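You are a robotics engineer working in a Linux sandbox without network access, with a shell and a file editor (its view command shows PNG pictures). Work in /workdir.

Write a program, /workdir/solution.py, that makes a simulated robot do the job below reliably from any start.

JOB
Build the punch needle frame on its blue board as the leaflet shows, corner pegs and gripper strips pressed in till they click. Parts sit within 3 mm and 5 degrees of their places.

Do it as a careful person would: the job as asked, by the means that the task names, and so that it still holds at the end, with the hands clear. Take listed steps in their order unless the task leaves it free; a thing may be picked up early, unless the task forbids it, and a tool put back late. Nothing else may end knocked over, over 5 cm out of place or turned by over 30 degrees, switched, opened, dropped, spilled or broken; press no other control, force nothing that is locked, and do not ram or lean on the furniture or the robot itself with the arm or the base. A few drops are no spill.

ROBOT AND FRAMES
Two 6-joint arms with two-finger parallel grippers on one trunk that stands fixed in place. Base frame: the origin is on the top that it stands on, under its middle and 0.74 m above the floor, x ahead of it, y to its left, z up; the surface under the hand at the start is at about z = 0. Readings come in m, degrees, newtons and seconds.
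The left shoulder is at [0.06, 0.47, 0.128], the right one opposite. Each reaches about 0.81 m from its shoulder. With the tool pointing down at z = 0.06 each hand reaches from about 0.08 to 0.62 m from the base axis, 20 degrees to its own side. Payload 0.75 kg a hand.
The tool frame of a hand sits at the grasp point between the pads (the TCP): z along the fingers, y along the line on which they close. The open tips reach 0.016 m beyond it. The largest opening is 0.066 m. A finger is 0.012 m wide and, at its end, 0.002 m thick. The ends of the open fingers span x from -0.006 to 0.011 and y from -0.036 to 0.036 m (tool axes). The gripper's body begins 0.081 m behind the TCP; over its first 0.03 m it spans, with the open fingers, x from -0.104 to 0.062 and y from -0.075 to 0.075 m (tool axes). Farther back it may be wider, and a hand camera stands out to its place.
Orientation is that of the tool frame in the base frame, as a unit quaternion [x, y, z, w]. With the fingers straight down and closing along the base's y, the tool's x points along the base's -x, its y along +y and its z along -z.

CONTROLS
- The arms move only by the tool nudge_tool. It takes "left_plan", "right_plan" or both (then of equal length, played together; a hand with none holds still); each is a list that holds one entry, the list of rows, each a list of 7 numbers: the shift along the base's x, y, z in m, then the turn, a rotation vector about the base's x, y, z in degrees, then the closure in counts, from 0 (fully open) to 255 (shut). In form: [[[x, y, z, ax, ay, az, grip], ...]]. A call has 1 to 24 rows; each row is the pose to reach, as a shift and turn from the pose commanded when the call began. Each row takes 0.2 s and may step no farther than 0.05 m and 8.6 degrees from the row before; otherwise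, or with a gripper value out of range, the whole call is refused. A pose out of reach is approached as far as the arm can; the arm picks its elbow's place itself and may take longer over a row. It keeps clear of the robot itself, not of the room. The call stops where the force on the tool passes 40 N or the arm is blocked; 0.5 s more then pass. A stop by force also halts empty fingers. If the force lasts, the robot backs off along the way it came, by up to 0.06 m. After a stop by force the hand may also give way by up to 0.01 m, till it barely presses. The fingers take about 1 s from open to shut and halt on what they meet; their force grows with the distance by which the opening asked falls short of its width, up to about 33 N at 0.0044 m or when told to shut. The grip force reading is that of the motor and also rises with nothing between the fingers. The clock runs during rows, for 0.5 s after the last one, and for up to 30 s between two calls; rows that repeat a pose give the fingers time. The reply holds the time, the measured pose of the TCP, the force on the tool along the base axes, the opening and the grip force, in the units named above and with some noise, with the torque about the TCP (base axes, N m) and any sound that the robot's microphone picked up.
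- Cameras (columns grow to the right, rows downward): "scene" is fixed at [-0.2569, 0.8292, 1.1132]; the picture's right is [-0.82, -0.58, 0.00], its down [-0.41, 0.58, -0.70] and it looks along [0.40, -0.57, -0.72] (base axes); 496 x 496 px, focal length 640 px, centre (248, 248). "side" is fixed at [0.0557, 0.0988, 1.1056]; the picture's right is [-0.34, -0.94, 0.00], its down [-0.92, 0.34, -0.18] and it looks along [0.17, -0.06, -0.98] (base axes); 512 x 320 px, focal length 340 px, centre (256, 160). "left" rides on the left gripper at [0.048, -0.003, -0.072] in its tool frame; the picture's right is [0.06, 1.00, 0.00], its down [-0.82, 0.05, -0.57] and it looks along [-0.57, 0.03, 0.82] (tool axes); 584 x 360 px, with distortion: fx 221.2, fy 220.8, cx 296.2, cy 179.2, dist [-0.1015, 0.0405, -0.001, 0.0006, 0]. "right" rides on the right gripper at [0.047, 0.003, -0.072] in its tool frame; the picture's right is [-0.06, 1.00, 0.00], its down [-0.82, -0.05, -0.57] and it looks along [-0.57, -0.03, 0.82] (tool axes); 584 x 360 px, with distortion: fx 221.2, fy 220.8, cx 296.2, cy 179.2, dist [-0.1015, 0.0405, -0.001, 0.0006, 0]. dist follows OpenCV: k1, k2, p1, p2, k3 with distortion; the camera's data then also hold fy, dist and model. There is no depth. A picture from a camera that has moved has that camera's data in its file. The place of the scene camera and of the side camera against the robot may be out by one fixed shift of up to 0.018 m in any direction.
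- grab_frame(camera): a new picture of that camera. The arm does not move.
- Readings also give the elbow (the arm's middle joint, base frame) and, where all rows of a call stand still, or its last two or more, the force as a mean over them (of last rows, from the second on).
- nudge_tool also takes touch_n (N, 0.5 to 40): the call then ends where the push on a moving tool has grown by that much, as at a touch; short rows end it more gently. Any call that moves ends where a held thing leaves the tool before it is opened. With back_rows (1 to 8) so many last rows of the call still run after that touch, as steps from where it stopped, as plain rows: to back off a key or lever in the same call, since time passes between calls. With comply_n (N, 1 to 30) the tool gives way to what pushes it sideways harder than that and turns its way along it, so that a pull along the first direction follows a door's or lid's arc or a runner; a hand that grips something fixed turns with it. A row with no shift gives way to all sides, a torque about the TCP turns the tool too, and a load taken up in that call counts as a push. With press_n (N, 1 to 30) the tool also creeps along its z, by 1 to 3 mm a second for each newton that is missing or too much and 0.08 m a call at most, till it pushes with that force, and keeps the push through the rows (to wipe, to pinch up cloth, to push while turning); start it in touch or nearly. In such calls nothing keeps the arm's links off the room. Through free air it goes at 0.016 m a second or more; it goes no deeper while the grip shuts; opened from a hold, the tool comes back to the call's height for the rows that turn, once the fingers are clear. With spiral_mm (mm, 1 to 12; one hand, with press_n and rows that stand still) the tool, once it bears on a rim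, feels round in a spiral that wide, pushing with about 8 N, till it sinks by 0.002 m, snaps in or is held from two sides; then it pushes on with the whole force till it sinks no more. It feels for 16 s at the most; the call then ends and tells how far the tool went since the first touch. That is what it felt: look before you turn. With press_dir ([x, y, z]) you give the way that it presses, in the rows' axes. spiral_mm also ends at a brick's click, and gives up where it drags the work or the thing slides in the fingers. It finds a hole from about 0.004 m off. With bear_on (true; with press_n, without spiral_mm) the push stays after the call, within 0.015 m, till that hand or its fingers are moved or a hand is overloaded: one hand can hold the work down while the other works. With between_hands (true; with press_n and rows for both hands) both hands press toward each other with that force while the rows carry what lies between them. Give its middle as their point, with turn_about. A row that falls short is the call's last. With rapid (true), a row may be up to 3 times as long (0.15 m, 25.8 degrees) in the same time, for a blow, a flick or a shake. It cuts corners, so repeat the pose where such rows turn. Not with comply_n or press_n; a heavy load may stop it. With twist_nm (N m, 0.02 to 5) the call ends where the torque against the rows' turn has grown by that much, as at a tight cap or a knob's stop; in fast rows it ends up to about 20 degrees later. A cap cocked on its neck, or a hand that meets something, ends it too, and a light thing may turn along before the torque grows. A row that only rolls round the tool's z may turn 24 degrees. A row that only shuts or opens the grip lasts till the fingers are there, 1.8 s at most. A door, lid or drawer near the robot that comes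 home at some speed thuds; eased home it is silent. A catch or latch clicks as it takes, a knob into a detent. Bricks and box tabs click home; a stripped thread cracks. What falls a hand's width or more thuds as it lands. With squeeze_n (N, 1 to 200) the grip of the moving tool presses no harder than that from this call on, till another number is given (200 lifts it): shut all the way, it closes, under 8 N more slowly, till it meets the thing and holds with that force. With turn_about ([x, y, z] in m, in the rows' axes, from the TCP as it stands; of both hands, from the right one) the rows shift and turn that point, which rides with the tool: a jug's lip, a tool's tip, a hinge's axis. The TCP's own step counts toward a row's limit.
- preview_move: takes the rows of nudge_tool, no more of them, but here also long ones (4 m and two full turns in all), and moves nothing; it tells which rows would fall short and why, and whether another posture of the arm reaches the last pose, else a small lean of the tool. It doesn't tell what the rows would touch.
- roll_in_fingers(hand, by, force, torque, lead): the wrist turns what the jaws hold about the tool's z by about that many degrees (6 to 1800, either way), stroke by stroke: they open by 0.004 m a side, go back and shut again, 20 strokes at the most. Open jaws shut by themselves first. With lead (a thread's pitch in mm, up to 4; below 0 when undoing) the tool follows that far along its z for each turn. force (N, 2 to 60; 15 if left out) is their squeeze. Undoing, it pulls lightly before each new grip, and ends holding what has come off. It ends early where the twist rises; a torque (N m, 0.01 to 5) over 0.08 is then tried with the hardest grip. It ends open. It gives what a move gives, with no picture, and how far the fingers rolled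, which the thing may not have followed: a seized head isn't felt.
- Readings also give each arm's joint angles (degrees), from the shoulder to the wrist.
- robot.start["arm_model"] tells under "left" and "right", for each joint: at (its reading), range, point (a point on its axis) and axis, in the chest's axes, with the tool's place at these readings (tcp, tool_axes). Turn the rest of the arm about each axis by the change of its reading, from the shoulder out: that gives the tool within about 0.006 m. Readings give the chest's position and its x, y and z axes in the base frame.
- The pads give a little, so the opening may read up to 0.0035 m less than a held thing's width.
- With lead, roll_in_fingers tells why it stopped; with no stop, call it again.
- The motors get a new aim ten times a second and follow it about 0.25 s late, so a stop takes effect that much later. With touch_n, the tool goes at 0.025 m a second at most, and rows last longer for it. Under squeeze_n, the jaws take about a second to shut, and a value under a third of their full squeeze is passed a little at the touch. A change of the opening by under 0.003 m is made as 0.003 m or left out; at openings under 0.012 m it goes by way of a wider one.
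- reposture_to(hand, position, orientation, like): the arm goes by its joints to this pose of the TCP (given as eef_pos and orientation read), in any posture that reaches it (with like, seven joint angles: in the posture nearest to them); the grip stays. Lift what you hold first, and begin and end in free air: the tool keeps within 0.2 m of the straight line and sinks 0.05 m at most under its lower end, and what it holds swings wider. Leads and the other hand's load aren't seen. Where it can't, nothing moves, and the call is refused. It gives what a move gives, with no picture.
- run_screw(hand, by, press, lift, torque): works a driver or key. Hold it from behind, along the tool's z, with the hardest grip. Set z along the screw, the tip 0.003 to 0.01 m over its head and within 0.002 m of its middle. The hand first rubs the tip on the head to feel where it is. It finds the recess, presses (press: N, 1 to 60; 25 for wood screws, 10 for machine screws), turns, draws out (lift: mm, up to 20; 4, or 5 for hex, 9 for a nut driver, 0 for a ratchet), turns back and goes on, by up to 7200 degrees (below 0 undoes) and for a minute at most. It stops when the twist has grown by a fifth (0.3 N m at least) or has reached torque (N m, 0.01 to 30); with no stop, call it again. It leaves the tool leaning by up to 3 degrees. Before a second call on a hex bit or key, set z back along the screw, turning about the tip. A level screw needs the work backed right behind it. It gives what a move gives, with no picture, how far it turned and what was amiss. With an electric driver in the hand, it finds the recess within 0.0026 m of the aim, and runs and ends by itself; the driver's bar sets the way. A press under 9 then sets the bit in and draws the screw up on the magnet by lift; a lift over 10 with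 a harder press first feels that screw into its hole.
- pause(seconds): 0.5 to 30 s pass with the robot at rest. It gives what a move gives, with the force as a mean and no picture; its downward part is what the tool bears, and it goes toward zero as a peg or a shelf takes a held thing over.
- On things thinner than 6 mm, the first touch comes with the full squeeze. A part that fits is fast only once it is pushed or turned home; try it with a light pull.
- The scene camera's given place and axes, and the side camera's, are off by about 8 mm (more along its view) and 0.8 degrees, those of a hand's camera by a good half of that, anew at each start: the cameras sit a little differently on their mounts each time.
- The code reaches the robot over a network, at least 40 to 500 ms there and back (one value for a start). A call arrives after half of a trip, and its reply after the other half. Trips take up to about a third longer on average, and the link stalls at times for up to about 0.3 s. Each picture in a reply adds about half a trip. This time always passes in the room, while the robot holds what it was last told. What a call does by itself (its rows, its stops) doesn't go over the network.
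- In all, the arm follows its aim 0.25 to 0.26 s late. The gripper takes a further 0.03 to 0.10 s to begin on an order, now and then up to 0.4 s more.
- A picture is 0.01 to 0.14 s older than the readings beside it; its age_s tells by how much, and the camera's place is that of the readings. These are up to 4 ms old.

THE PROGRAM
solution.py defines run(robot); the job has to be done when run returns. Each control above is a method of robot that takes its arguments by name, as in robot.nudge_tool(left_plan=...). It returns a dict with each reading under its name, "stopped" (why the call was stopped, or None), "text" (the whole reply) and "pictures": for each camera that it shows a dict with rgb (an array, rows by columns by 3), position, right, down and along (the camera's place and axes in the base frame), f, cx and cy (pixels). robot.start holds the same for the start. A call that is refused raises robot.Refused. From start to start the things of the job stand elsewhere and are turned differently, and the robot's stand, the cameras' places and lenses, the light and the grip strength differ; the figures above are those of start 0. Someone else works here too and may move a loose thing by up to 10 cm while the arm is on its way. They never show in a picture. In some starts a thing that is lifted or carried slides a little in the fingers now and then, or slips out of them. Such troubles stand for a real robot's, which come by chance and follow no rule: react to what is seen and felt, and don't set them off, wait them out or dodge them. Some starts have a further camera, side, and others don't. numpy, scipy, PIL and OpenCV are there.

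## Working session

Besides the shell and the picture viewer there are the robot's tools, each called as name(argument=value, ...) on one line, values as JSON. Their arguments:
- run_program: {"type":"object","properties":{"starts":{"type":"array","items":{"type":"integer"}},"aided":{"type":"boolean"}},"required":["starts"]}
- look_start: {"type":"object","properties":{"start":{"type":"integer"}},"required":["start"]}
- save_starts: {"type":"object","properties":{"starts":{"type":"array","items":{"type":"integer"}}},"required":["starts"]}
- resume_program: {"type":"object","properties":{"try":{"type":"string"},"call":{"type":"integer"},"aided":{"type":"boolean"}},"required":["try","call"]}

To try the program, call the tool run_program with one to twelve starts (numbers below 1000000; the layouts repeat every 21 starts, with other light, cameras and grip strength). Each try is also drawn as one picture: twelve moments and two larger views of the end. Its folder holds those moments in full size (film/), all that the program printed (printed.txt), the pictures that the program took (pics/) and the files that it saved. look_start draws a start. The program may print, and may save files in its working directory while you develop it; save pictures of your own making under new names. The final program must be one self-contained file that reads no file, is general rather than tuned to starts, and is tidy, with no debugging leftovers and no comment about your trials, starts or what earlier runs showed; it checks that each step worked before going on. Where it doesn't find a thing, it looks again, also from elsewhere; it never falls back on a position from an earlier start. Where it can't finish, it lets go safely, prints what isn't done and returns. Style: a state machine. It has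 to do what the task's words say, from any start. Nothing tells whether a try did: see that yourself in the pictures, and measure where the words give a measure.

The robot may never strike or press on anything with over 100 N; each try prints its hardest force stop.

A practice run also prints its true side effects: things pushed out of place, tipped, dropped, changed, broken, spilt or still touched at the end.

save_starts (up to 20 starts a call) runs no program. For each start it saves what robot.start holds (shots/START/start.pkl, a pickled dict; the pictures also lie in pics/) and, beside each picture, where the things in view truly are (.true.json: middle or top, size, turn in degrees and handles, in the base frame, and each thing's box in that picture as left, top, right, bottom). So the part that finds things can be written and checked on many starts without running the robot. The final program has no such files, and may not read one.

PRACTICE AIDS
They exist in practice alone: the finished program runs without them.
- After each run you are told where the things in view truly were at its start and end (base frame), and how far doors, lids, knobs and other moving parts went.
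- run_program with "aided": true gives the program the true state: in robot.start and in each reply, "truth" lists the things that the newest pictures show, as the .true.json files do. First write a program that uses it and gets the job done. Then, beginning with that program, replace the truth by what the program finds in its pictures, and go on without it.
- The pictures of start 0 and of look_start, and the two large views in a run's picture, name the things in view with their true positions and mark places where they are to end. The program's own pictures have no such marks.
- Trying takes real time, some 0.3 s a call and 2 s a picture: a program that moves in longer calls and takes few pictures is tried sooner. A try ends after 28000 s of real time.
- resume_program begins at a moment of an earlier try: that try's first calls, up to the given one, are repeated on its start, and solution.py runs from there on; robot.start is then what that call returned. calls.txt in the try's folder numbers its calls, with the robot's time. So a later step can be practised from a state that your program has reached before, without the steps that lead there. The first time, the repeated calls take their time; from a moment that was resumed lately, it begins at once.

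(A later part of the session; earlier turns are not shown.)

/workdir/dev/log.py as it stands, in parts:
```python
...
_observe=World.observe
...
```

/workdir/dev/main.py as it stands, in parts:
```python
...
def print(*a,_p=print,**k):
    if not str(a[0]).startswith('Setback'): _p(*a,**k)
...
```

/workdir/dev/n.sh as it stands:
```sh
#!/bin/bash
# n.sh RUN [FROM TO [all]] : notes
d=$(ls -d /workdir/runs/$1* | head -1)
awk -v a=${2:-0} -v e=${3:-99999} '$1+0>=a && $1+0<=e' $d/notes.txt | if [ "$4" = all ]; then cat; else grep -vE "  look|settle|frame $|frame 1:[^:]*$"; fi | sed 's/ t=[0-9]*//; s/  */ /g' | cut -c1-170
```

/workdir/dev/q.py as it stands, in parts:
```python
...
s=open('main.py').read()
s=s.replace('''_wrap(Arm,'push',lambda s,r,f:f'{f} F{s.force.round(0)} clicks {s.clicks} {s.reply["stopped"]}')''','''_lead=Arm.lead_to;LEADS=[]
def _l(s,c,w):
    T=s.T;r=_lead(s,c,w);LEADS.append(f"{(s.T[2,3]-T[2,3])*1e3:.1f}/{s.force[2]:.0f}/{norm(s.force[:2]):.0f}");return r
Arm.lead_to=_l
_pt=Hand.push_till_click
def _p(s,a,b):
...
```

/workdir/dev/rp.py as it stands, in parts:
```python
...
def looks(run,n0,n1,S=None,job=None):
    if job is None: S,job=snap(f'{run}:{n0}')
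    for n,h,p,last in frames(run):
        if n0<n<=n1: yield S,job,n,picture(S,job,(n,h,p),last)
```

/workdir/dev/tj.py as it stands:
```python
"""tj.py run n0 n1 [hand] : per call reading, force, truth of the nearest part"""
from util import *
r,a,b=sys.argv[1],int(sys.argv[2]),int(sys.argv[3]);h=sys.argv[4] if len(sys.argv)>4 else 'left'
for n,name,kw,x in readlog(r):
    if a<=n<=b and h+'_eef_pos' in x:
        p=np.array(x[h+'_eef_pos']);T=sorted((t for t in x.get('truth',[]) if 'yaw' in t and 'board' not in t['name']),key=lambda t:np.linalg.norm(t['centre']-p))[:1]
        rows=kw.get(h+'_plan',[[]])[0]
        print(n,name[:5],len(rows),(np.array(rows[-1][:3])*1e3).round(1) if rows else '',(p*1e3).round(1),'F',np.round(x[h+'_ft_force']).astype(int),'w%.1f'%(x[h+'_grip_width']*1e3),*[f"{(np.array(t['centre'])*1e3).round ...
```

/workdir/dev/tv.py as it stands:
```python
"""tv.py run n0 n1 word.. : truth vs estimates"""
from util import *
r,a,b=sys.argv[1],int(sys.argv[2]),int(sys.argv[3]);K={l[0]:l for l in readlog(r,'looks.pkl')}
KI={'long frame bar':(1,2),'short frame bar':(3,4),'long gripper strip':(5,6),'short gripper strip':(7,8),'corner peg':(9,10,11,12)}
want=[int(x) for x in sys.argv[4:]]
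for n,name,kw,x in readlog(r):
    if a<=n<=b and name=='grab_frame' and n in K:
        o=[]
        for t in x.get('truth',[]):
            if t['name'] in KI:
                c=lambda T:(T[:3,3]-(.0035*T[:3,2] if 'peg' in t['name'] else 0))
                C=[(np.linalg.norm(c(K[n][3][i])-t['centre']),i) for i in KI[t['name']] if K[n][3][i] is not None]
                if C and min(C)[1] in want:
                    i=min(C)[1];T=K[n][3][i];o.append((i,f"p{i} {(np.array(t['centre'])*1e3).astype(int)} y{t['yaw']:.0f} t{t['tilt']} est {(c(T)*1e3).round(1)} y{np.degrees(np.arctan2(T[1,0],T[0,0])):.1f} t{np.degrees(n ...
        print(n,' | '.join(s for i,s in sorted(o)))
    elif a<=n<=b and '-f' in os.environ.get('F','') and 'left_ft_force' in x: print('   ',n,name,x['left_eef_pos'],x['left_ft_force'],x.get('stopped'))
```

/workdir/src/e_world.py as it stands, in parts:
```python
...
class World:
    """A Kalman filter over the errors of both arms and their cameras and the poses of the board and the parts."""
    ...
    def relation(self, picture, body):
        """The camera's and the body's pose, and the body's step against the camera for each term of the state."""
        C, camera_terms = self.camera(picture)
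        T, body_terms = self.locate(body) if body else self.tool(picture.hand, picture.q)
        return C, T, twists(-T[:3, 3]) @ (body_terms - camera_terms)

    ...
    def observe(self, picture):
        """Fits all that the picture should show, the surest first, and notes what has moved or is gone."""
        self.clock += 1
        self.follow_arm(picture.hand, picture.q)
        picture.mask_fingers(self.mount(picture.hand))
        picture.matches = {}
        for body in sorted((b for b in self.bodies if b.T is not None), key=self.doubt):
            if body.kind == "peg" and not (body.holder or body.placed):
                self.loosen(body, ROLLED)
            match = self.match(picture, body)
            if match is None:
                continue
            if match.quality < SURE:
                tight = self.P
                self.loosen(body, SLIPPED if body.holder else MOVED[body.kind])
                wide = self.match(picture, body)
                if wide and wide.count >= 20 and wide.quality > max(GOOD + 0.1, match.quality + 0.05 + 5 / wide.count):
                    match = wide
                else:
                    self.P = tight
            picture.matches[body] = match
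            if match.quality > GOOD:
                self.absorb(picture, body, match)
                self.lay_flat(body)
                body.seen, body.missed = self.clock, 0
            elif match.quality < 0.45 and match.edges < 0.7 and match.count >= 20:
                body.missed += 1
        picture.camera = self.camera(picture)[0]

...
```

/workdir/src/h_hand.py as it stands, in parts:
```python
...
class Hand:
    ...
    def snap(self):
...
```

View /workdir/v/a.png

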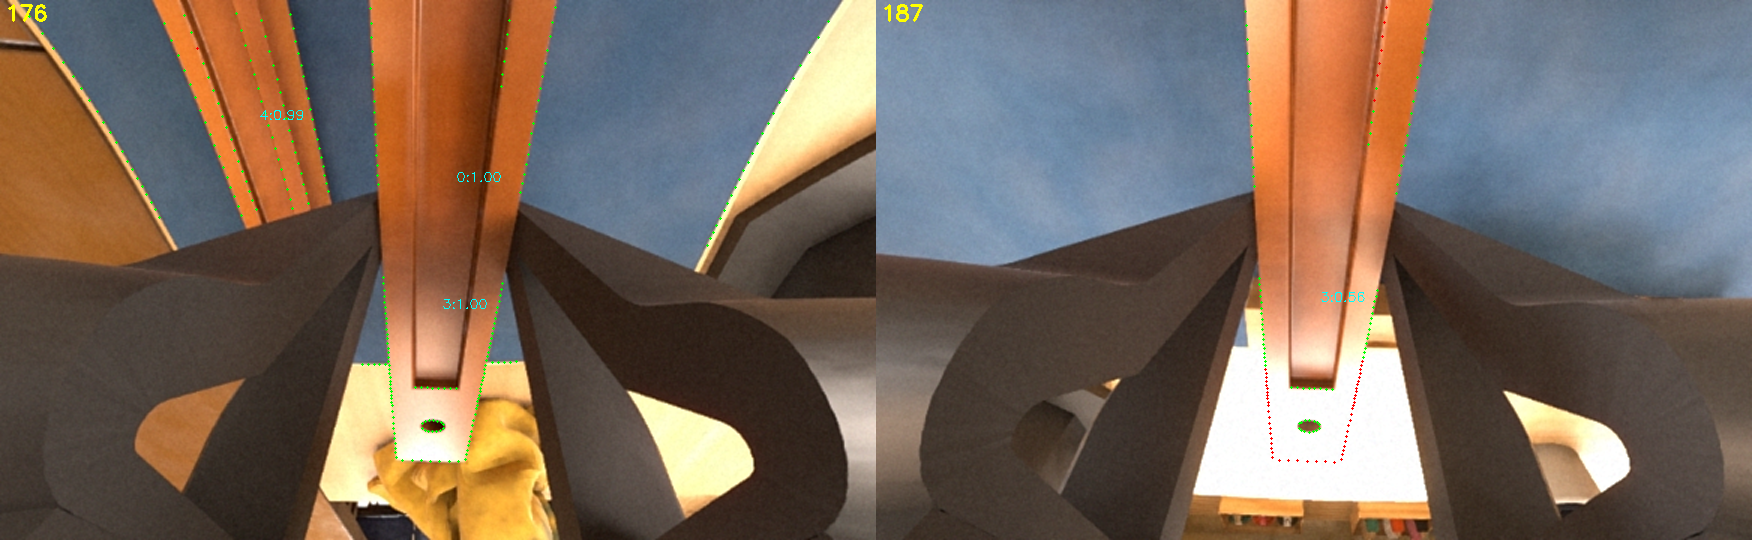

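```bash
cd /workdir; cat src/d_*.py
```

```text
# ------------------------------------------------------------------ pictures


def lookup(image, pixels):
    pixels = pixels.astype(np.float32)
    return cv2.remap(image, pixels[..., 0], pixels[..., 1], cv2.INTER_LINEAR, borderMode=cv2.BORDER_REPLICATE)


class Picture:
    """One frame of a hand camera, with the joint angles and the opening that it was taken at."""

    def __init__(self, frame, hand, q, width):
        self.hand, self.q, self.width = hand, q, width
        self.focal = np.array([frame["f"], frame.get("fy", frame["f"])])
        self.centre = np.array([frame["cx"], frame["cy"]])
        self.dist = np.array(frame.get("dist", np.zeros(5)))
        self.rgb = frame["rgb"]
        self.size = np.array(self.rgb.shape[1::-1])
        self.tone, self.light = (cv2.GaussianBlur((self.rgb.astype(np.float32) + 4) ** power, (0, 0), 0.6) for power in (0.5, 2.2))
        self.chances = self.room = self.camera = None
        self.matches = {}

    def project(self, points):
        """Pixels of points in the camera's frame."""
        xy = points[..., :2] / np.maximum(points[..., 2:], 1e-4)
        k1, k2, p1, p2, k3 = self.dist
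        x, y = xy[..., 0], xy[..., 1]
        r2 = np.minimum(x * x + y * y, 5)
        skewed = np.stack([2 * p1 * x * y + p2 * (r2 + 2 * x * x), p1 * (r2 + 2 * y * y) + 2 * p2 * x * y], -1)
        return (xy * (1 + r2 * (k1 + r2 * (k2 + r2 * k3)))[..., None] + skewed) * self.focal + self.centre

    def mask_fingers(self, mount):
        """Notes for each pixel how far it is from the fingers and from the picture's border."""
        free = np.ones(self.rgb.shape[:2], np.uint8)
        for side in (1, -1):
            corners = finger_lines(self.width, side)
            corners = np.vstack([corners, corners[-1] + side * 0.12 * Y])
            pixels = self.project(carry(inverse(mount), np.linspace(corners[:-1], corners[1:], 8, axis=1).reshape(-1, 3)))
            pixels = np.vstack([pixels, (pixels[-1, 0], 900), (pixels[0, 0], 900)])
            cv2.fillPoly(free, [pixels.round().astype(np.int32)], 0)
        free[[0, -1]] = free[:, [0, -1]] = 0
        self.room = cv2.distanceTransform(free, cv2.DIST_L2, 3)

    def room_at(self, points):
        """The room round the pixels of points in the camera's frame; zero where they don't show."""
        pixels = np.clip(self.project(points), 0, self.size - 1).round().astype(int)
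        ahead = (points[..., 2] > 0.02) & (norm(points[..., :2], axis=-1) < 2.1 * points[..., 2])
        return self.room[pixels[..., 1], pixels[..., 0]] * ahead

    def ribbing(self, shape, T):
        """How strongly the face of a strip that lies toward T's z is ribbed by pins; zero where it doesn't show."""
        along, across = np.meshgrid(np.arange(-100, 100) * 0.0005, np.arange(-10, 11) * 0.0005)
        local = carry(inverse(self.camera) @ T, np.dstack([along, across, np.full_like(along, STRIP_WIDTH / 2)]))
        pixels = self.project(local)
        shown = (self.room_at(local) > 3) & (lookup(self.chances[shape.stuff], pixels) > 60)
        window = np.hanning(200) * cv2.blur(shown.astype(float), (21, 1)) ** 2 * (self.room_at(local) > 3)
        if unit(carry(inverse(T), self.camera[:3, 3]) - Z * STRIP_WIDTH / 2)[2] < 0.35 or window.mean() < 0.1:
            return 0.0
        tone = lookup(self.tone, pixels).mean(2)
        waves = np.exp(2j * np.pi * np.outer(along[0], np.linspace(0.93, 1.07, 7) / PIN_PITCH))
        power = abs((tone / cv2.blur(tone, (21, 1)) - 1) * window @ waves) ** 2
        return np.median(np.sqrt(power.reshape(3, 7, -1).mean(1).max(1))) / window.sum(1).mean()


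class Palette:
    """Tells the materials by their colours, taken against the felt's so that a camera's tint drops out.

    A colour is its log brightness, log red over green and log blue over green. Each row gives a material,
    a weight, a mean colour and the lower triangle of the root of its covariance."""

    SHADES = (
        (FELT, 0.25, (-0.31, 0.04, -0.03), (0.174, 0.001, 0.040, 0.003, -0.018, 0.028)),
        (FELT, 1.75, (0.01, 0.01, 0.00), (0.124, 0.003, 0.032, 0.001, -0.014, 0.017)),
        (WOOD, 0.15, (0.15, 0.58, -0.75), (0.239, -0.019, 0.037, 0.042, -0.044, 0.047)),
        (WOOD, 1.64, (0.64, 0.50, -0.65), (0.133, -0.018, 0.030, 0.029, -0.033, 0.035)),
        (WOOD, 0.21, (0.24, 0.49, -0.62), (0.186, -0.008, 0.038, 0.001, -0.054, 0.032)),
        (ORANGE, 0.32, (-0.05, 0.80, -0.89), (0.314, -0.025, 0.037, 0.013, -0.056, 0.097)),
        (ORANGE, 0.68, (0.30, 0.72, -0.67), (0.200, -0.064, 0.048, 0.083, -0.094, 0.059)),
        (RED, 0.10, (-0.40, 1.36, -0.32), (0.207, -0.041, 0.083, 0.035, -0.052, 0.068)),
        (RED, 0.90, (0.05, 1.23, -0.32), (0.122, -0.051, 0.067, 0.009, -0.011, 0.022)),
        (GREEN, 0.12, (-0.24, 0.04, -0.96), (0.176, -0.006, 0.034, 0.018, -0.024, 0.068)),
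        (GREEN, 0.88, (0.10, 0.09, -0.85), (0.126, 0.002, 0.021, 0.014, 0.035, 0.064)),
        (BROWN, 0.22, (-0.19, 0.53, -0.46), (0.371, -0.047, 0.095, 0.040, -0.153, 0.061)),
        (BROWN, 0.78, (-0.02, 0.56, -0.45), (0.233, -0.012, 0.055, 0.011, -0.072, 0.035)),
        (ROBOT, 0.60, (-0.82, 0.36, -0.32), (0.208, -0.032, 0.036, 0.040, -0.024, 0.043)),
        (ROBOT, 0.40, (-0.38, 0.28, -0.23), (0.219, -0.009, 0.028, 0.002, -0.027, 0.036)),
        (OTHER, 1.26, (0.00, 0.59, -0.68), (0.150, -0.018, 0.029, 0.056, -0.083, 0.052)),
        (OTHER, 0.24, (0.25, 0.47, -0.41), (0.199, -0.034, 0.041, 0.061, -0.058, 0.048)),
        (OTHER, 1.00, (0.77, 0.32, -0.33), (0.270, -0.024, 0.029, 0.035, -0.027, 0.025)),
        (OTHER, 0.30, (0.27, 0.53, -1.11), (0.217, -0.022, 0.023, 0.024, -0.043, 0.097)),
    )
    AXES = np.array([[1 / 3, 1 / 3, 1 / 3], [1, -1, 0], [0, -1, 1]], np.float32)
    LOW, STEP, CELLS = np.array([-1.6, -0.3, -1.5]), np.array([0.1, 0.02, 0.02]), (30, 100, 90)

    def __init__(self):
        colours = self.LOW + self.STEP * np.indices(self.CELLS).reshape(3, -1).T
        density = np.zeros((OTHER + 1, len(colours)))
        density[OTHER] = 1.0
        for stuff, weight, mean, triangle in self.SHADES:
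            root = np.zeros((3, 3))
            root[np.tril_indices(3)] = triangle
            squares = (((colours - mean) @ np.linalg.inv(root).T) ** 2).sum(1)
            density[stuff] += weight / np.linalg.det(root) * (1 + squares / 9) ** -6
        self.table = (255 * density / density.sum(0)).astype(np.uint8)
        self.felts = {}

    def classify(self, picture):
        colour = np.log(cv2.GaussianBlur(picture.rgb.astype(np.float32), (0, 0), 0.7) + 6) @ self.AXES.T
        sample = colour[::3, ::3].reshape(-1, 3)
        blue = sample[(sample[:, 2] - sample[:, 1] > 0.18) & (sample[:, 0] > 3.4)]
        felts = self.felts.setdefault(picture.hand, [])
        if len(blue) > 1000 and len(felts) < 15:
            felts.append(np.median(blue, axis=0))
        felt = np.median(felts, axis=0) if felts else np.array([4.3, -0.22, 0.19])
        cell = np.clip((colour - (felt + self.LOW - self.STEP / 2)) / self.STEP, 0, np.array(self.CELLS) - 1).astype(np.int32)
        picture.chances = self.table[:OTHER, np.ravel_multi_index(np.moveaxis(cell, 2, 0), self.CELLS)]


@dataclass
class Match:
    """How a shape fits a picture: the step to its best pose, what the edges tell about it, and how well they agree."""
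    step: np.ndarray
    information: np.ndarray
    count: int
    edges: float
    fill: float
    pixels: np.ndarray
    agrees: np.ndarray

    @property
    def quality(self):
        return self.edges * min(1.0, self.fill / 0.6)


class Outline:
    """The edge points of one shape that a camera can see."""

    def __init__(self, picture, camera, shape, T, screens, own=False):
        self.picture, self.to_camera, self.T = picture, inverse(camera), T
        eye = carry(inverse(T), camera[:3, 3])
        point, tangent, outward, shown, outline = shape.seen_from(eye)
        local = carry(self.to_camera @ T, point)
        skip = np.ceil(3.5 * norm(local, axis=1) / picture.focal[0] / shape.spacing).astype(int)
        keep = shown & (shape.rank % skip == 0) & (local[:, 2] < 0.5)
        facing = keep.sum()
        if own:
            pixels = picture.project(local)
            keep, outline = (pixels > 6).all(1) & (pixels < picture.size - 6).all(1), np.ones(len(point), bool)
        else:
            keep &= picture.room_at(local) > 3
            keep[keep] = ~shape.hides(point[keep], eye, -2e-4)
        for other, pose_of_other, margin in screens:
            into = inverse(pose_of_other)
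            keep[keep] = ~other.hides(carry(into @ T, point[keep]), carry(into, camera[:3, 3]), margin)
        self.point, self.tangent, self.outward = point[keep], tangent[keep], outward[keep]
        self.outline, self.stuff = outline[keep], shape.stuffs[keep]
        self.count = int(keep.sum())
        self.scant = self.count < min(45, 0.3 * facing)
        crosswise = abs(self.tangent[:, np.argmax(shape.high - shape.low)]) < 0.7
        self.among_pins = crosswise & self.outline & np.isin(self.stuff, (RED, GREEN))
        self.weight = np.where(crosswise, np.clip(0.5 * (~crosswise).sum() / max(crosswise.sum(), 1), 1, 4), 1.0)

    def place(self, step):
        """Pixels, outward normals, and how far each pixel moves along its normal with the shape's step."""
        T = nudged(self.T, step)
        M = self.to_camera @ T
        local = carry(M, self.point)
        moved = self.picture.project(local + 1e-5 * np.r_[np.zeros((1, 3)), self.to_camera[:3, :3].T][:, None])
        pixels, slope = moved[0], np.moveaxis(moved[1:] - moved[0], 0, 2) / 1e-5
        along = unit(np.einsum("nij,nj->ni", slope, self.tangent @ T[:3, :3].T))
        normal = np.c_[-along[:, 1], along[:, 0]]
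        pull = np.einsum("ni,nij->nj", normal, slope)
        sign = np.where((pull * (self.outward @ T[:3, :3].T)).sum(1) < 0, -1.0, 1.0)[:, None]
        pull *= sign
        return pixels, normal * sign, np.c_[pull, np.cross(self.point @ T[:3, :3].T, pull)]

    @staticmethod
    def scan(image, pixels, normal, reach):
        """The strength of edges along each normal, in steps of half a pixel."""
        offsets = np.arange(-reach - 0.5, reach + 0.6, 0.5)
        values = lookup(image, pixels[:, None] + normal[:, None] * offsets[:, None])
        return norm(values[:, 2:] - values[:, :-2], axis=2)

    def nearest_peaks(self, image, pixels, normal, reach):
        """How far along each normal the likeliest edge lies, and how strong it is."""
        strength, rows = self.scan(image, pixels, normal, reach), np.arange(self.count)
        offsets = np.arange(-reach, reach + 0.1, 0.5)[1:-1]
        left, middle, right = strength[:, :-2], strength[:, 1:-1], strength[:, 2:]
        merit = (middle >= left) * (middle > right) * middle * np.exp(-(offsets / reach) ** 2)
        k = merit.argmax(1)
        left, middle, right, found = left[rows, k], middle[rows, k], right[rows, k], merit[rows, k] > 0.2
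        return found * (offsets[k] + 0.25 * (left - right) / np.minimum(left - 2 * middle + right, -1e-6)), found * middle

    def likeness(self, pixels, normal, offsets, stuffs):
        """How much the pixels along each normal look like that point's stuff."""
        out = np.zeros((self.count, len(offsets)), np.float32)
        for stuff in np.unique(stuffs):
            mine = stuffs == stuff
            out[mine] = lookup(self.picture.chances[stuff], pixels[mine, None] + normal[mine, None] * offsets[:, None])
        return out / 255

    def sway(self, cover):
        """By how many pixels the edges may be off."""
        slope = self.place(np.zeros(6))[2]
        return np.percentile(np.sqrt(np.einsum("ni,ij,nj->n", slope, cover, slope)), 90)

    def search(self, step, cover, rng):
        """The likeliest step, found by drawing from the covariance and scoring edges and colours."""
        pixels, normal, slope = self.place(step)
        reach = int(np.clip(3 * self.sway(cover), 2, 45))
        side = int(np.clip(reach / 2, 2, 8))
        inside = np.cumsum(self.likeness(pixels, normal, np.arange(-reach - side, reach + side + 0.1, 0.5), self.stuff), axis=1)
        contrast = (2 * inside[:, 2 * side:-2 * side] - inside[:, :-4 * side] - inside[:, 4 * side:]) / (2 * side)
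        strength = self.scan(self.picture.tone, pixels, normal, reach)
        peaks = strength >= cv2.dilate(strength, np.ones((1, 3)))
        peaks = (peaks * strength / (strength + 0.5)).astype(np.float32)
        root = np.linalg.cholesky(cover + 1e-14 * np.eye(6))
        start = np.linalg.solve(root, step)
        mean, scale, rows = start, np.eye(6), np.arange(self.count)
        for blur in (max(reach / 6, 1), max(reach / 14, 0.8), 0.7, 0.5):
            ridge = cv2.GaussianBlur(peaks, (8 * int(blur + 1) + 1, 1), 2 * blur) * np.sqrt(2 * np.pi) * 2 * min(blur, 1.5)
            score = (np.minimum(ridge, 1) * 0.6 + contrast * self.outline[:, None]) * self.weight[:, None] / self.weight.sum()
            tries = mean + np.r_[np.zeros((1, 6)), rng.standard_normal((199, 6))] @ scale.T
            column = np.rint(2 * ((tries - start) @ (slope @ root).T + reach)).astype(int)
            gain = (score[rows, np.clip(column, 0, 4 * reach)] * (abs(column - 2 * reach) <= 2 * reach)).sum(1)
            best = tries[np.argsort(0.006 * (tries ** 2).sum(1) - gain)[:14]]
            mean, scale = best[0], np.linalg.cholesky(np.cov(best.T) + 0.08 * scale @ scale.T)
        return root @ mean, reach

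    def fit(self, cover, rng):
        """The best of as many searches as the doubt about the pose calls for."""
        matches = []
        while True:
            step, reach = self.search(np.zeros(6), cover, rng)
            if reach > 10:
                step = self.search(step, cover / 4, rng)[0]
            matches.append(self.refine(step, cover))
            best = max(matches, key=lambda m: m.quality - 0.002 * m.step @ np.linalg.solve(cover, m.step))
            if len(matches) >= (reach // 12 + 1 if best.quality > 0.9 else reach // 3):
                return best

    def refine(self, step, cover):
        """Draws the shape onto the nearest edges. Blur may make the whole outline a little wider or narrower."""
        swell, depths = 0.0, np.array([-1.5, -2.5, -3.5])
        pixels, normal, _ = self.place(step)
        veiled = self.likeness(pixels, normal, depths, np.full(self.count, ROBOT)).min(1) > 0.6
        trust = self.weight * ((self.stuff == ROBOT) | ~veiled)
        for reach, tolerance in ((3, 1.2), (2.5, 0.7), (2, 0.5), (2, 0.4)):
            pixels, normal, slope = self.place(step)
            gap, strength = self.nearest_peaks(self.picture.tone, pixels, normal, reach)
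            gap += self.nearest_peaks(self.picture.light, pixels + normal * gap[:, None], normal, 1.0)[0]
            strength *= ~self.among_pins | (self.likeness(pixels, normal, -depths, self.stuff).min(1) < 0.6)
            miss, found = gap - swell * self.outline, strength > 0
            weight = trust * strength / (strength + 0.5) / (1 + (miss / tolerance) ** 2)
            weight *= min(1, 30 / max(weight.sum(), 1)) / 0.4 ** 2
            target, rim = gap + slope @ step, weight * self.outline
            coupling, firmness = slope.T @ rim, rim.sum() + 1 / 0.25 ** 2
            information = slope.T @ (slope * weight[:, None]) - np.outer(coupling, coupling) / firmness
            pull = slope.T @ (weight * target) - coupling * (rim @ target) / firmness
            step = cover @ np.linalg.solve(np.eye(6) + information @ cover, pull)
            swell = rim @ (target - slope @ step) / firmness
        agrees = found & (abs(miss) < 0.9)
        share, rim = trust * np.where(self.outline, 1, 0.4) + 1e-9, trust * self.outline + 1e-9
        inner = self.likeness(pixels, normal, depths, self.stuff).max(1)
        return Match(step, information, int((trust > 0).sum()), share @ agrees / share.sum(), rim @ inner / rim.sum(), pixels, agrees)
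```

```bash
cd /workdir/dev; python3 tv.py 035_start130 378 470 9 4 2| cut -c1-250; python3 tj.py 035_start130 390 447 | cut -c1-140
```

```text
378 p2 [377 172  20] y90 t0 est [379.7 168.7  19.7] y89.8 t0.2 | p4 [297  72  20] y0 t0 est [299.2  69.   19.9] y179.7 t0.1 | p9 [289 -69  91] y-108 t44 est [290.2 -72.1  91. ] y90.1 t46.8
380 p2 [377 172  20] y90 t0 est [379.7 168.7  19.7] y89.8 t0.2 | p4 [297  72  20] y0 t0 est [299.2  69.   19.9] y179.7 t0.1 | p9 [289 -69  91] y-108 t44 est [290.  -68.9  92.7] y89.9 t45.0
387 p2 [377 172  20] y90 t0 est [379.6 168.9  19.7] y89.9 t0.2 | p4 [297  72  20] y0 t0 est [298.9  69.   20.7] y179.7 t3.3 | p9 [378  70  64] y-58 t1 est [378.9  66.9  66.7] y134.7 t0.5
390 p2 [377 172  20] y90 t0 est [379.5 168.9  19.7] y89.9 t0.2 | p4 [297  72  20] y0 t0 est [299.3  67.8  18.7] y179.9 t8.2 | p9 [378  72  57] y-58 t3 est [379.2  69.   59.7] y134.6 t3.8
405 p2 [377 172  20] y90 t0 est [379.5 168.8  19.7] y89.9 t0.2 | p4 [298  72  20] y0 t0 est [300.2  65.9  16.3] y179.7 t11.2 | p9 [377  73  43] y-58 t4 est [378.9  70.3  45.7] y134.9 t6.2
408 p2 [377 172  20] y90 t0 est [379.5 168.8  19.7] y89.9 t0.2 | p4 [298  72  20] y0 t0 est [301.2  64.8  14.7] y179.9 t14.4 | p9 [379  74  59] y-58 t9 est [381.   71.7  61.3] y135.4 t10.9
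411 p2 [377 172  20] y90 t0 est [379.5 168.8  19.7] y90.0 t0.2 | p4 [298  72  20] y0 t0 est [302.   62.2  12.3] y179.9 t18.1 | p9 [379  73  49] y-58 t13 est [380.7  71.   51. ] y135.8 t14.3
426 p2 [378 171  20] y90 t0 est [379.6 168.7  19.7] y90.0 t0.2 | p4 [299  72  20] y-1 t0 est [302.4  61.5  11.7] y179.7 t18.6 | p9 [382  71  48] y-59 t16 est [383.6  69.7  50.2] y135.6 t16.8
429 p2 [378 171  20] y90 t0 est [379.6 168.6  19.7] y90.0 t0.2 | p4 [299  72  20] y-1 t0 est [302.4  61.5  11.8] y179.7 t18.7 | p9 [381  73  52] y-59 t17 est [382.2  71.5  53.3] y135.8 t18.0
432 p2 [378 171  20] y91 t0 est [379.7 168.5  19.7] y90.0 t0.2 | p4 [299  71  20] y-1 t0 est [302.4  61.5  11.8] y179.7 t18.6 | p9 [382  72  48] y-59 t16 est [383.2  70.9  49.8] y135.5 t16.2
447 p2 [380 167  20] y90 t0 est [381.8 164.9  20. ] y90.2 t0.0 | p4 [300  69  20] y-1 t0 est [302.4  61.5  11.8] y179.7 t18.6 | p9 [383  69  48] y-59 t19 est [384.9  67.1  49.3] y135.9 t19.3
450 p2 [380 167  20] y90 t0 est [381.9 164.9  19.9] y90.1 t0.0 | p4 [300  69  20] y-1 t0 est [302.4  61.5  11.8] y179.7 t18.6 | p9 [380  72  48] y-59 t18 est [380.8  70.4  49.5] y135.9 t18.3
453 p2 [380 167  20] y90 t0 est [381.9 164.9  19.9] y90.1 t0.0 | p4 [300  68  20] y-1 t0 est [302.4  61.5  11.8] y179.7 t18.6 | p9 [381  71  47] y-59 t18 est [382.6  70.   47.9] y136.3 t18.7
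468 p2 [382 168  20] y90 t0 est [384.1 165.   19.9] y89.9 t0.0 | p4 [302  67  21] y0 t3 est [302.4  61.5  11.8] y179.7 t18.6 | p9 [382  71  41] y-59 t17 est [383.5  69.5  42.1] y136.5 t18.5
391 nudge 2 [-2.2  2.3 -6.5] [380.1  70.3  73.8] F [ 6 -8  1] w16.1 [377  74  51] y-58 t6 
392 nudge 2 [  2.2  -2.8 -13.4] [381.6  68.9  73.8] F [-2  2  0] w16.1 [379  72  51] y-58 t7 
393 nudge 2 [-2.6  3.3 13.2] [381.   70.4  74.8] F [ 6 -9 -2] w16.1 [378  74  52] y-57 t6 
394 nudge 2 [  0.7  -3.4 -13.6] [381.   70.4  74.4] F [-4  5 -1] w16.1 [378  74  51] y-58 t6 
395 nudge 2 [-0.7  0.7 -0.2] [381.1  70.3  74.4] F [-1  2  0] w16.1 [378  74  51] y-58 t6 
396 nudge 2 [-0.  -0.2  0. ] [381.1  70.2  74.5] F [-1  2  0] w16.1 [378  74  51] y-58 t6 
397 nudge 2 [-0.  -0.1  0.3] [381.2  69.9  74.6] F [-4  5 -1] w16.1 [378  73  52] y-58 t7 
398 nudge 2 [-0.2 -0.2  0.1] [381.2  69.8  74.7] F [-4  6 -1] w16.1 [378  73  52] y-58 t7 
399 nudge 2 [-0.   0.  -0.2] [381.2  69.6  74.9] F [-3  5 -1] w16.1 [378  73  52] y-58 t7 
400 nudge 2 [-0.2 -0.2  0.3] [381.3  69.4  75. ] F [-2  4 -1] w16.1 [378  73  52] y-58 t7 
401 nudge 4 [-0.5  0.6 -7.4] [380.6  69.1  72.2] F [-2  2  2] w16.1 [378  73  49] y-58 t6 
402 nudge 4 [-0.2  0.3 -3.6] [380.9  69.3  70.3] F [-4  4  4] w16.1 [378  73  47] y-58 t6 
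403 nudge 4 [-0.3  0.3 -3.6] [380.9  69.   69.8] F [-4  5  7] w16.1 [378  73  47] y-58 t6 
404 pause 0  [381.2  69.1  66.3] F [-1  3  4] w16.1 [377  73  43] y-58 t4 
406 nudge 4 [ 3.4  4.  34.4] [383.4  72.7  80.7] F [ 6 -8  0] w16.1 [379  74  59] y-58 t9 
407 pause 0  [383.4  72.8  80.8] F [ 6 -8  0] w16.1 [379  74  59] y-58 t9 
409 nudge 4 [ -0.8   0.5 -12.7] [382.   73.3  70.1] F [ 6 -7  0] w16.1 [379  73  49] y-58 t13 
410 pause 0  [382.   73.4  70.1] F [ 5 -7  0] w16.1 [379  73  49] y-58 t13 
412 nudge 2 [  3.5  -2.6 -18.9] [384.4  70.8  69.8] F [-7  7  4] w16.1 [381  70  49] y-58 t14 
413 nudge 2 [-3.1  4.8 -8. ] [384.8  71.1  69.4] F [ 2 -2 14] w16.1 [381  70  49] y-58 t15 
414 nudge 2 [ 0.7  1.1 -0.8] [384.9  71.5  69.7] F [-1  2 13] w16.1 [382  70  49] y-58 t15 
415 nudge 2 [-0.3  0.3 -0.1] [385.2  71.8  69.6] F [-1  0 14] w16.1 [382  70  49] y-59 t14 
416 nudge 2 [-0.1  0.1 -0.1] [385.4  72.   69.6] F [ 0  2 12] w16.1 [382  71  49] y-59 t14 
417 nudge 2 [ 0.  -0.  -0.1] [385.7  72.2  69.6] F [ 0  0 14] w16.1 [382  71  49] y-58 t14 
418 nudge 2 [ 0.2 -0.2 -0.1] [385.7  72.2  69.5] F [ 1  0 14] w16.1 [382  71  49] y-58 t14 
419 nudge 2 [-0.   0.1 -0.1] [385.7  72.3  69.5] F [-3  3 12] w16.1 [382  71  49] y-57 t14 
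420 nudge 2 [-0.7 -0.7  0.2] [385.7  72.4  69.5] F [-3  3  9] w16.1 [382  71  49] y-58 t14 
421 nudge 2 [-1.  -0.7 -0.6] [385.6  72.5  69.5] F [-3  3 10] w16.1 [382  71  49] y-58 t14 
422 nudge 4 [-0.7  0.8 -8.1] [385.6  72.5  69.3] F [ 2  0 21] w16.1 [382  71  49] y-58 t15 
423 nudge 4 [-0.3  0.4 -3.5] [385.6  72.6  69.2] F [-2  4 19] w16.1 [382  71  49] y-58 t15 
424 nudge 4 [-0.4  0.4 -3.5] [385.2  72.7  68.8] F [-4  6 19] w16.1 [382  71  49] y-59 t16 
425 pause 0  [385.2  72.6  68.8] F [-4  7 20] w16.1 [382  71  48] y-59 t16 
427 nudge 2 [ 4.3 -1.3 44.4] [383.6  74.8  71.5] F [ 6 -6 -2] w16.1 [381  73  52] y-59 t17 
428 pause 0  [383.6  74.9  71.7] F [ 4 -5 -1] w16.1 [381  73  52] y-59 t17 
430 nudge 3 [ -1.2   0.1 -27.2] [384.3  74.2  67.7] F [ 2  0 14] w16.1 [382  73  48] y-59 t16 
431 pause 0  [384.4  73.9  67.7] F [ 0  0 12] w16.1 [382  72  48] y-59 t16 
433 nudge 2 [ 0.8 -3.4 18.6] [384.4  73.2  68.3] F [ 3 -4  1] w16.1 [383  71  49] y-59 t17 
434 nudge 2 [ -2.9   0.6 -24.1] [384.3  72.3  68.3] F [-2  7 13] w16.1 [383  70  48] y-59 t17 
435 nudge 2 [-0.5 -0.6  0.7] [384.4  72.   68.3] F [-2  7 14] w16.1 [383  70  48] y-58 t17 
436 nudge 2 [-0.9  0.3 -0.9] [384.4  71.9  68.2] F [ 0  4 13] w16.1 [383  70  49] y-59 t17 
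437 nudge 2 [-0.8 -0.2 -0.2] [384.4  71.7  68.1] F [ 0  5 14] w16.1 [383  69  49] y-59 t17 
438 nudge 2 [ 0.1 -0.1  0. ] [384.6  71.6  68. ] F [ 0  4 14] w16.1 [384  69  49] y-58 t17 
439 nudge 2 [-0.6  0.7 -0.8] [384.7  71.4  68. ] F [-2  4 16] w16.1 [384  69  49] y-58 t17 
440 nudge 2 [ 0.  -0.1 -0.1] [384.7  71.4  68. ] F [-2  5 14] w16.1 [384  69  49] y-58 t17 
441 nudge 2 [0. 0. 0.] [384.9  71.1  68. ] F [-1  5 13] w16.1 [384  69  49] y-58 t17 
442 nudge 2 [-0.3  0.3 -0.2] [384.8  71.1  68. ] F [ 1  2 15] w16.1 [384  69  49] y-59 t17 
443 nudge 4 [ -0.9   1.  -10. ] [384.7  71.   67.9] F [-1  4 20] w16.1 [384  69  48] y-59 t17 
444 nudge 4 [-0.4  0.4 -3.5] [384.9  70.6  67.6] F [-3  5 21] w16.1 [384  68  48] y-59 t17 
445 nudge 4 [-0.4  0.4 -3.5] [384.3  70.6  65.1] F [-3  8 21] w16.1 [383  69  48] y-59 t19 
446 pause 0  [384.3  70.6  65. ] F [-4  7 21] w16.1 [383  69  48] y-59 t19 
```

```bash
cd /workdir/dev; cat rp.py; python3 lk.py 035_start130 387 390 405 411 -s 1.5
```

```text
"""replay of looks from a snapshot"""
from util import *
def picture(S,job,fr,last):
    n,h,p=fr;hand=job.hands[h]
    for x in job.hands.values():
        x.arm.read(last);job.world.follow_arm(x.name,x.arm.q)
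    q=hand.arm.chain.inverse(S.camera_pose(p)@S.inverse(job.world.stated_mount[h]))
    pic=S.Picture(p,h,q,hand.arm.width);job.palette.classify(pic);return pic
def looks(run,n0,n1,S=None,job=None):
    if job is None: S,job=snap(f'{run}:{n0}')
    for n,h,p,last in frames(run):
        if n0<n<=n1: yield S,job,n,picture(S,job,(n,h,p),last)
```

View /workdir/v/a.png

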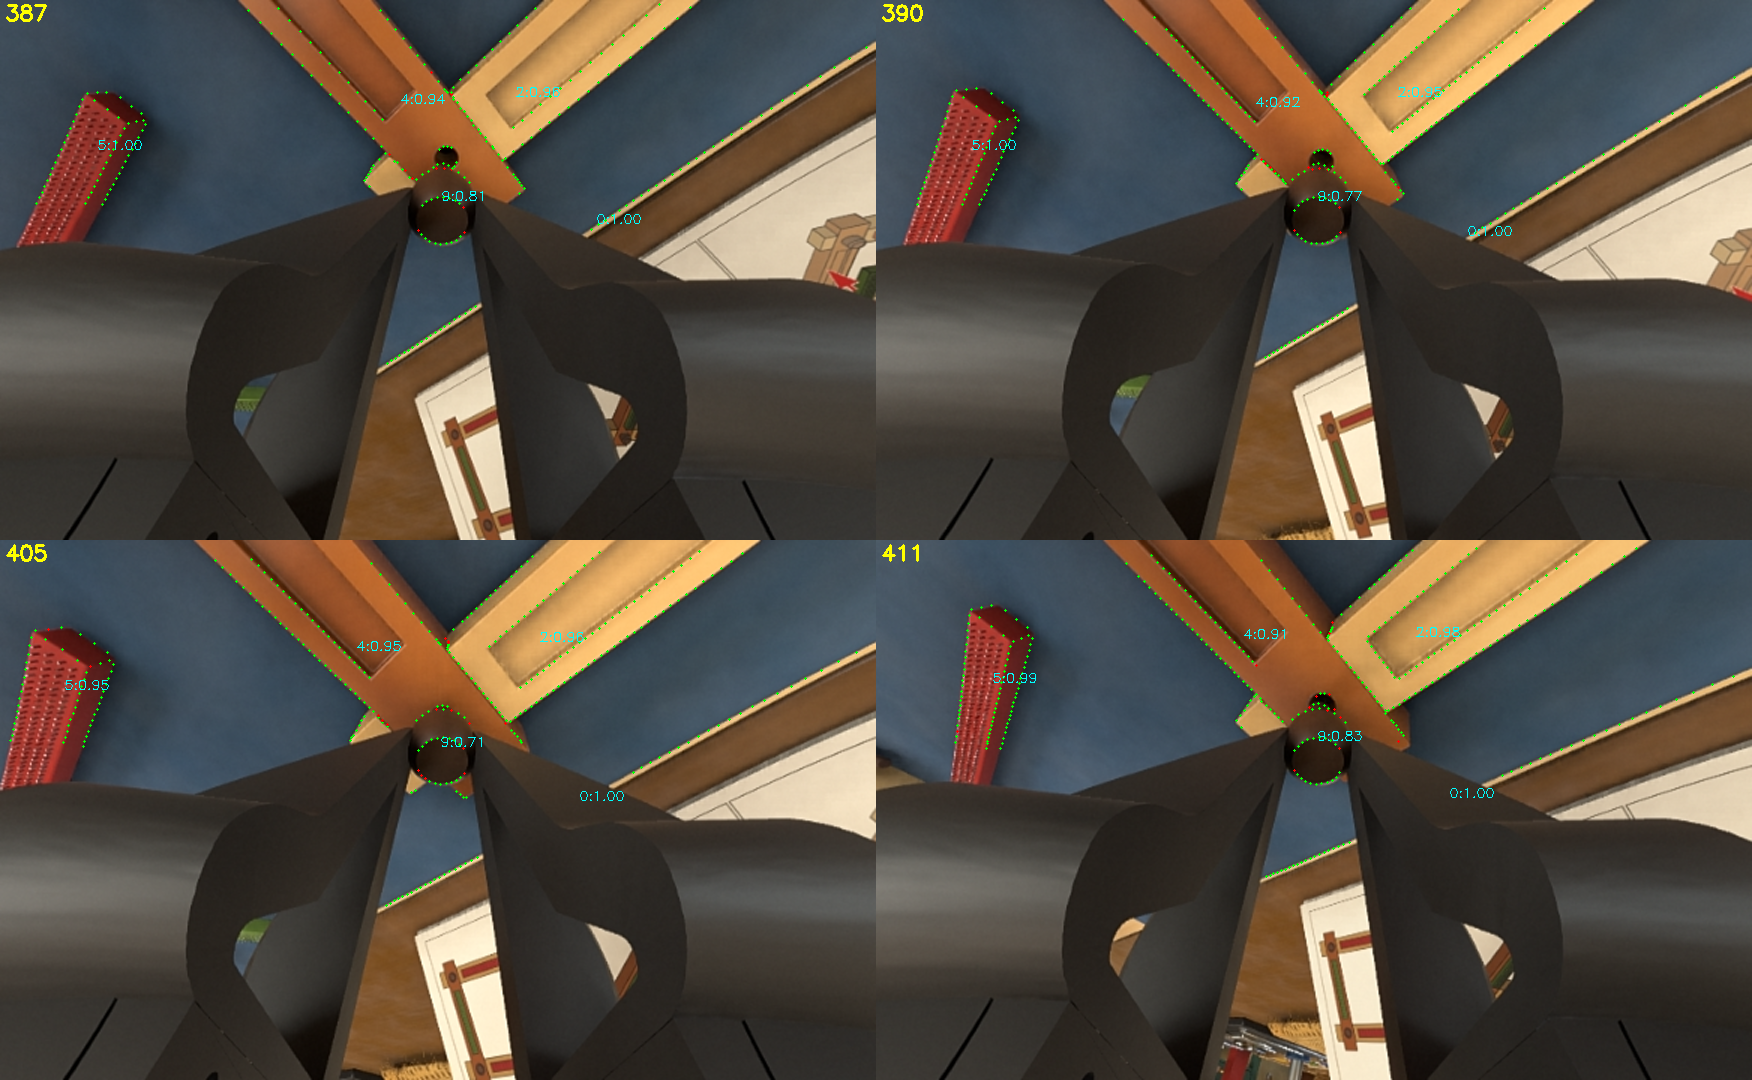

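```bash
cd /workdir/dev; export OMP_NUM_THREADS=1; cat > t21.py <<'E'
from rp import *
run,n0,n1,b=sys.argv[1],int(sys.argv[2]),int(sys.argv[3]),int(sys.argv[4])
S,job=snap(f'{run}:{n0}')
m0=S.World.match
def m(s,p,body):
    r=m0(s,p,body)
    if body is s.bodies[b] and r:
        C,T,H=s.relation(p,body);cov=H@s.P@H.T
        print('    q%.2f e%.2f f%.2f n%d'%(r.quality,r.edges,r.fill,r.count),'step',(r.step*[1e3,1e3,1e3,57,57,57]).round(1),'sd',(np.sqrt(np.diag(cov))*[1e3,1e3,1e3,57,57,57]).round(1))
    return r
S.World.match=m
for S,job,n,p in looks(run,n0,n1,S,job):
    print(n);S._observe(job.world,p)
E
python3 t21.py 035_start130 383 411 4
```

```text
387
    q0.81 e0.81 f0.98 n66 step [-0.3  0.4 -0.1 -0.1 -0.  -0. ] sd [0.2 0.3 0.2 0.1 0.1 0.1]
    q0.92 e0.92 f1.00 n66 step [-0.3  0.   0.4 -3.4 -0.   0.1] sd [4.  4.  2.  1.7 1.7 2.9]
390
    q0.87 e0.87 f1.00 n90 step [-0.   0.1 -0.2 -0.  -0.  -0.1] sd [0.2 0.3 0.3 0.1 0.1 0.1]
    q0.91 e0.91 f1.00 n90 step [ 0.2 -0.2 -1.3 -0.5 -0.2 -0. ] sd [4.  4.  2.  1.7 1.7 2.9]
405
    q0.87 e0.87 f1.00 n132 step [-0.  -0.3  0.1 -0.1  0.  -0.1] sd [0.2 0.3 0.3 0.1 0.1 0.1]
    q0.79 e0.79 f0.73 n132 step [-1.8 -1.1 -1.2 -1.2 -0.9  0.5] sd [4.  4.  2.  1.7 1.7 2.9]
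408
    q0.86 e0.86 f1.00 n111 step [ 0.7  0.1 -0.2 -0.1  0.   0. ] sd [0.2 0.3 0.3 0.1 0.1 0.1]
    q0.88 e0.88 f1.00 n111 step [ 1.  -0.2 -0.6 -0.9  0.3  0. ] sd [4.  4.  2.  1.7 1.7 2.9]
411
    q0.91 e0.91 f1.00 n136 step [ 0.4 -0.1 -0.1 -0.1  0.  -0. ] sd [0.2 0.3 0.3 0.1 0.1 0.1]
```

```bash
cd /workdir/dev; ./n.sh 035_start131 385 510 | cut -c1-130;  python3 tv.py 035_start131 388 470 11 3 4| cut -c1-200
```

```text
389 FIT s6 p11 [left c0.4 o36 g[-2.3 0.1 -0.3] at[0.21 0.07 0.04]]
405 lower [[1.8, -1.2, 3.2]] F[-2. 8. 15.] (3)
426 lower [[1.8, -0.8, 3.1]] F[ 1. 6. 18.] (3)
447 lower [[1.6, -1.8, 3.4]] F[-1. 5. 20.] (3)
459 lower [[1.8, -2.7, 5.0]] F[-1. 6. 18.] (3)
480 lower [[0.0, -1.1, 4.3]] F[ 1. 4. 19.] (3)
496 lower [[-0.1, -1.0, -1.4]] F[-1. 1. 15.] (3)
498 insert True (106)
503 push False -1.2/10/2 -1.2/16/1 -1.1/17/1 -1.2/23/3 -0.1/-0/3 drift [-1. -2.1]
508 frame 1:[3.6 3.1 0.3] 6:[ 1.5 1.1 18.3]
508 PICK p3 [left c1.1 o38 g[ 0. 0. -3.] at]
392 p3 [295  68  20] y0 t0 est [291.7  69.3  19.9] y-179.8 t0.1 | p4 [296 269  20] y0 t0 est [290.6 269.9  19.9] y-179.9 t0.0 | p11 [215  68  71] y-147 t1 est [212.   68.7  74.1] y44.5 t0.6
395 p3 [295  68  20] y0 t0 est [291.5  68.4  18.4] y-179.7 t4.7 | p4 [296 269  20] y0 t0 est [290.6 269.9  19.9] y-179.9 t0.0 | p11 [213  66  50] y-147 t1 est [210.4  67.5  52.8] y44.9 t0.6
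407 p3 [295  68  20] y0 t0 est [291.2  67.3  17.4] y-179.5 t8.5 | p4 [296 269  20] y0 t0 est [290.6 269.8  19.9] y-179.9 t0.0 | p11 [216  66  49] y-147 t3 est [213.1  67.7  51.5] y45.6 t3.6
410 p3 [295  68  20] y0 t0 est [289.8  65.9  15.9] y-179.7 t12.7 | p4 [296 269  20] y0 t0 est [290.6 269.8  19.9] y-179.9 t0.0 | p11 [213  68  59] y-148 t8 est [210.3  69.5  61.5] y45.3 t8.5
413 p3 [295  68  20] y0 t0 est [289.8  65.9  15.9] y-179.7 t12.7 | p4 [296 269  20] y0 t0 est [290.6 269.8  19.9] y-179.9 t0.0 | p11 [213  70  50] y-148 t12 est [210.1  71.2  51.6] y44.3 t12.6
428 p3 [295  68  20] y0 t0 est [289.6  63.4  11.8] y178.4 t9.3 | p4 [296 268  20] y0 t0 est [290.6 269.7  19.9] y-179.9 t0.0 | p11 [215  69  48] y-150 t16 est [211.7  70.8  50.1] y44.7 t16.1
431 p3 [295  68  20] y0 t0 est [290.3  65.9  14.2] y-179.7 t9.8 | p4 [296 268  20] y0 t0 est [290.6 269.7  19.9] y-179.9 t0.0 | p11 [215  69  57] y-152 t8 est [212.1  70.5  59.4] y43.2 t8.8
434 p3 [295  68  20] y0 t0 est [290.5  65.9  15.1] y-179.5 t10.8 | p4 [296 268  20] y0 t0 est [290.5 269.6  19.9] y-179.9 t0.0 | p11 [214  67  49] y-150 t10 est [210.7  69.   51.2] y44.8 t10.1
449 p3 [295  67  20] y0 t0 est [290.5  65.6  15.3] y-179.4 t11.2 | p4 [295 267  20] y0 t0 est [290.5 269.6  19.9] y-179.9 t0.0 | p11 [216  66  49] y-150 t12 est [212.4  67.8  50.8] y44.6 t12.6
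452 p3 [295  67  20] y0 t0 est [289.7  65.1  15.2] y179.9 t11.2 | p4 [295 267  20] y0 t0 est [290.5 269.6  19.9] y-179.9 t0.0 | p11 [213  67  57] y-150 t11 est [209.7  69.1  59.6] y45.1 t11.1
455 p3 [295  67  20] y0 t0 est [290.1  65.1  15.6] y-179.6 t11.5 | p4 [295 267  20] y0 t0 est [290.5 269.6  19.9] y-179.9 t0.0 | p11 [214  67  50] y-151 t11 est [211.3  68.3  52.1] y44.4 t11.4
461 p3 [295  67  20] y1 t0 est [290.2  64.9  15.3] y-179.8 t11.4 | p4 [295 267  20] y1 t0 est [290.5 269.6  19.9] y-179.9 t0.0 | p11 [216  64  49] y-150 t10 est [213.1  66.3  50.9] y44.8 t11.3
464 p3 [295  67  20] y1 t0 est [290.3  64.7  15.1] y-179.9 t11.5 | p4 [295 267  20] y1 t0 est [290.5 269.6  19.9] y-179.9 t0.0 | p11 [213  68  59] y-150 t10 est [210.   69.8  61.4] y44.7 t11.1
467 p3 [295  67  20] y1 t0 est [290.4  64.7  15.3] y-179.6 t11.6 | p4 [295 267  20] y1 t0 est [290.5 269.6  19.9] y-179.9 t0.0 | p11 [215  66  49] y-150 t10 est [211.5  67.9  51. ] y44.8 t11.4
```

```bash
cd /workdir/dev; export OMP_NUM_THREADS=1; cp ../src/e_world.py /tmp/e.bak; sed -i 's/match.quality + 0.05 + 5 \/ wide.count/match.quality + 0.1/' ../src/e_world.py; python3 t21.py 035_start130 383 411 4; cp /tmp/e.bak ../src/e_world.py;  python3 t21.py 035_start131 389 413 3
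```

```text
387
    q0.81 e0.81 f0.98 n66 step [-0.3  0.4 -0.1 -0.1 -0.  -0. ] sd [0.2 0.3 0.2 0.1 0.1 0.1]
    q0.92 e0.92 f1.00 n66 step [-0.3  0.   0.4 -3.4 -0.   0.1] sd [4.  4.  2.  1.7 1.7 2.9]
390
    q0.64 e0.64 f0.99 n78 step [ 0.   0.1 -0.5  0.2 -0.1 -0.1] sd [0.3 0.3 1.3 0.4 0.7 0.2]
    q0.93 e0.93 f1.00 n78 step [ 0.3 -1.1 -1.5 -4.8 -1.3  0.1] sd [4.  4.  2.4 1.8 1.8 2.9]
405
    q0.71 e0.71 f0.97 n83 step [ 0.1 -0.2  0.2 -0.1  1.5 -0.5] sd [0.3 0.4 1.2 0.4 0.7 0.2]
    q0.89 e0.89 f1.00 n83 step [-1.1 -0.9 -1.4  0.4 -0.5  0.8] sd [4.  4.  2.3 1.8 1.8 2.9]
408
    q0.59 e0.59 f0.92 n72 step [ 0.8 -1.3 -3.1  0.3 -0.3 -0.1] sd [0.3 0.6 1.2 0.5 0.6 0.3]
    q0.82 e0.82 f0.82 n72 step [ 2.8 -0.7 -3.1  2.9 -1.2  0.3] sd [4.  4.  2.3 1.8 1.8 2.9]
411
    q0.89 e0.89 f1.00 n126 step [ 0.  -0.1  0.4  0.3  0.2  0.1] sd [0.3 0.4 0.8 0.5 0.6 0.2]
392
    q0.89 e0.89 f1.00 n77 step [ 0.2  0.3 -0.2 -0.1  0.   0.2] sd [0.2 0.3 0.3 0.1 0.1 0.1]
395
    q0.87 e0.87 f1.00 n119 step [ 0.2  0.2 -0.2 -0.1  0.   0.1] sd [0.2 0.2 0.2 0.1 0.1 0.1]
    q0.98 e0.98 f1.00 n119 step [-0.2 -0.8 -1.2 -4.8  0.2  0.2] sd [4.  4.  2.  1.7 1.7 2.9]
407
    q0.68 e0.68 f0.87 n100 step [ 0.2 -0.   0.5 -0.6 -1.   0.4] sd [0.3 0.3 1.  0.4 0.6 0.2]
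    q0.95 e0.95 f1.00 n100 step [-0.3 -1.2 -1.2 -3.8 -0.7  0.2] sd [4.  4.  2.2 1.8 1.8 2.9]
410
    q0.66 e0.66 f0.92 n82 step [ 0.1 -0.1 -0.  -0.2 -0.6  0.4] sd [0.4 0.4 1.1 0.4 0.6 0.2]
    q0.93 e0.93 f1.00 n82 step [-1.4 -1.4 -1.5 -4.2  0.8 -0.2] sd [4.  4.  2.3 1.8 1.8 2.9]
413
    q0.64 e0.64 f0.79 n90 step [ 0.3 -0.1  0.2  0.1  0.6 -0.5] sd [0.4 0.5 1.2 0.5 0.7 0.3]
    q0.76 e0.76 f0.73 n90 step [ 0.4 -0.2 -0.7  2.9  1.8 -1.3] sd [4.  4.  2.3 1.8 1.8 2.9]
```

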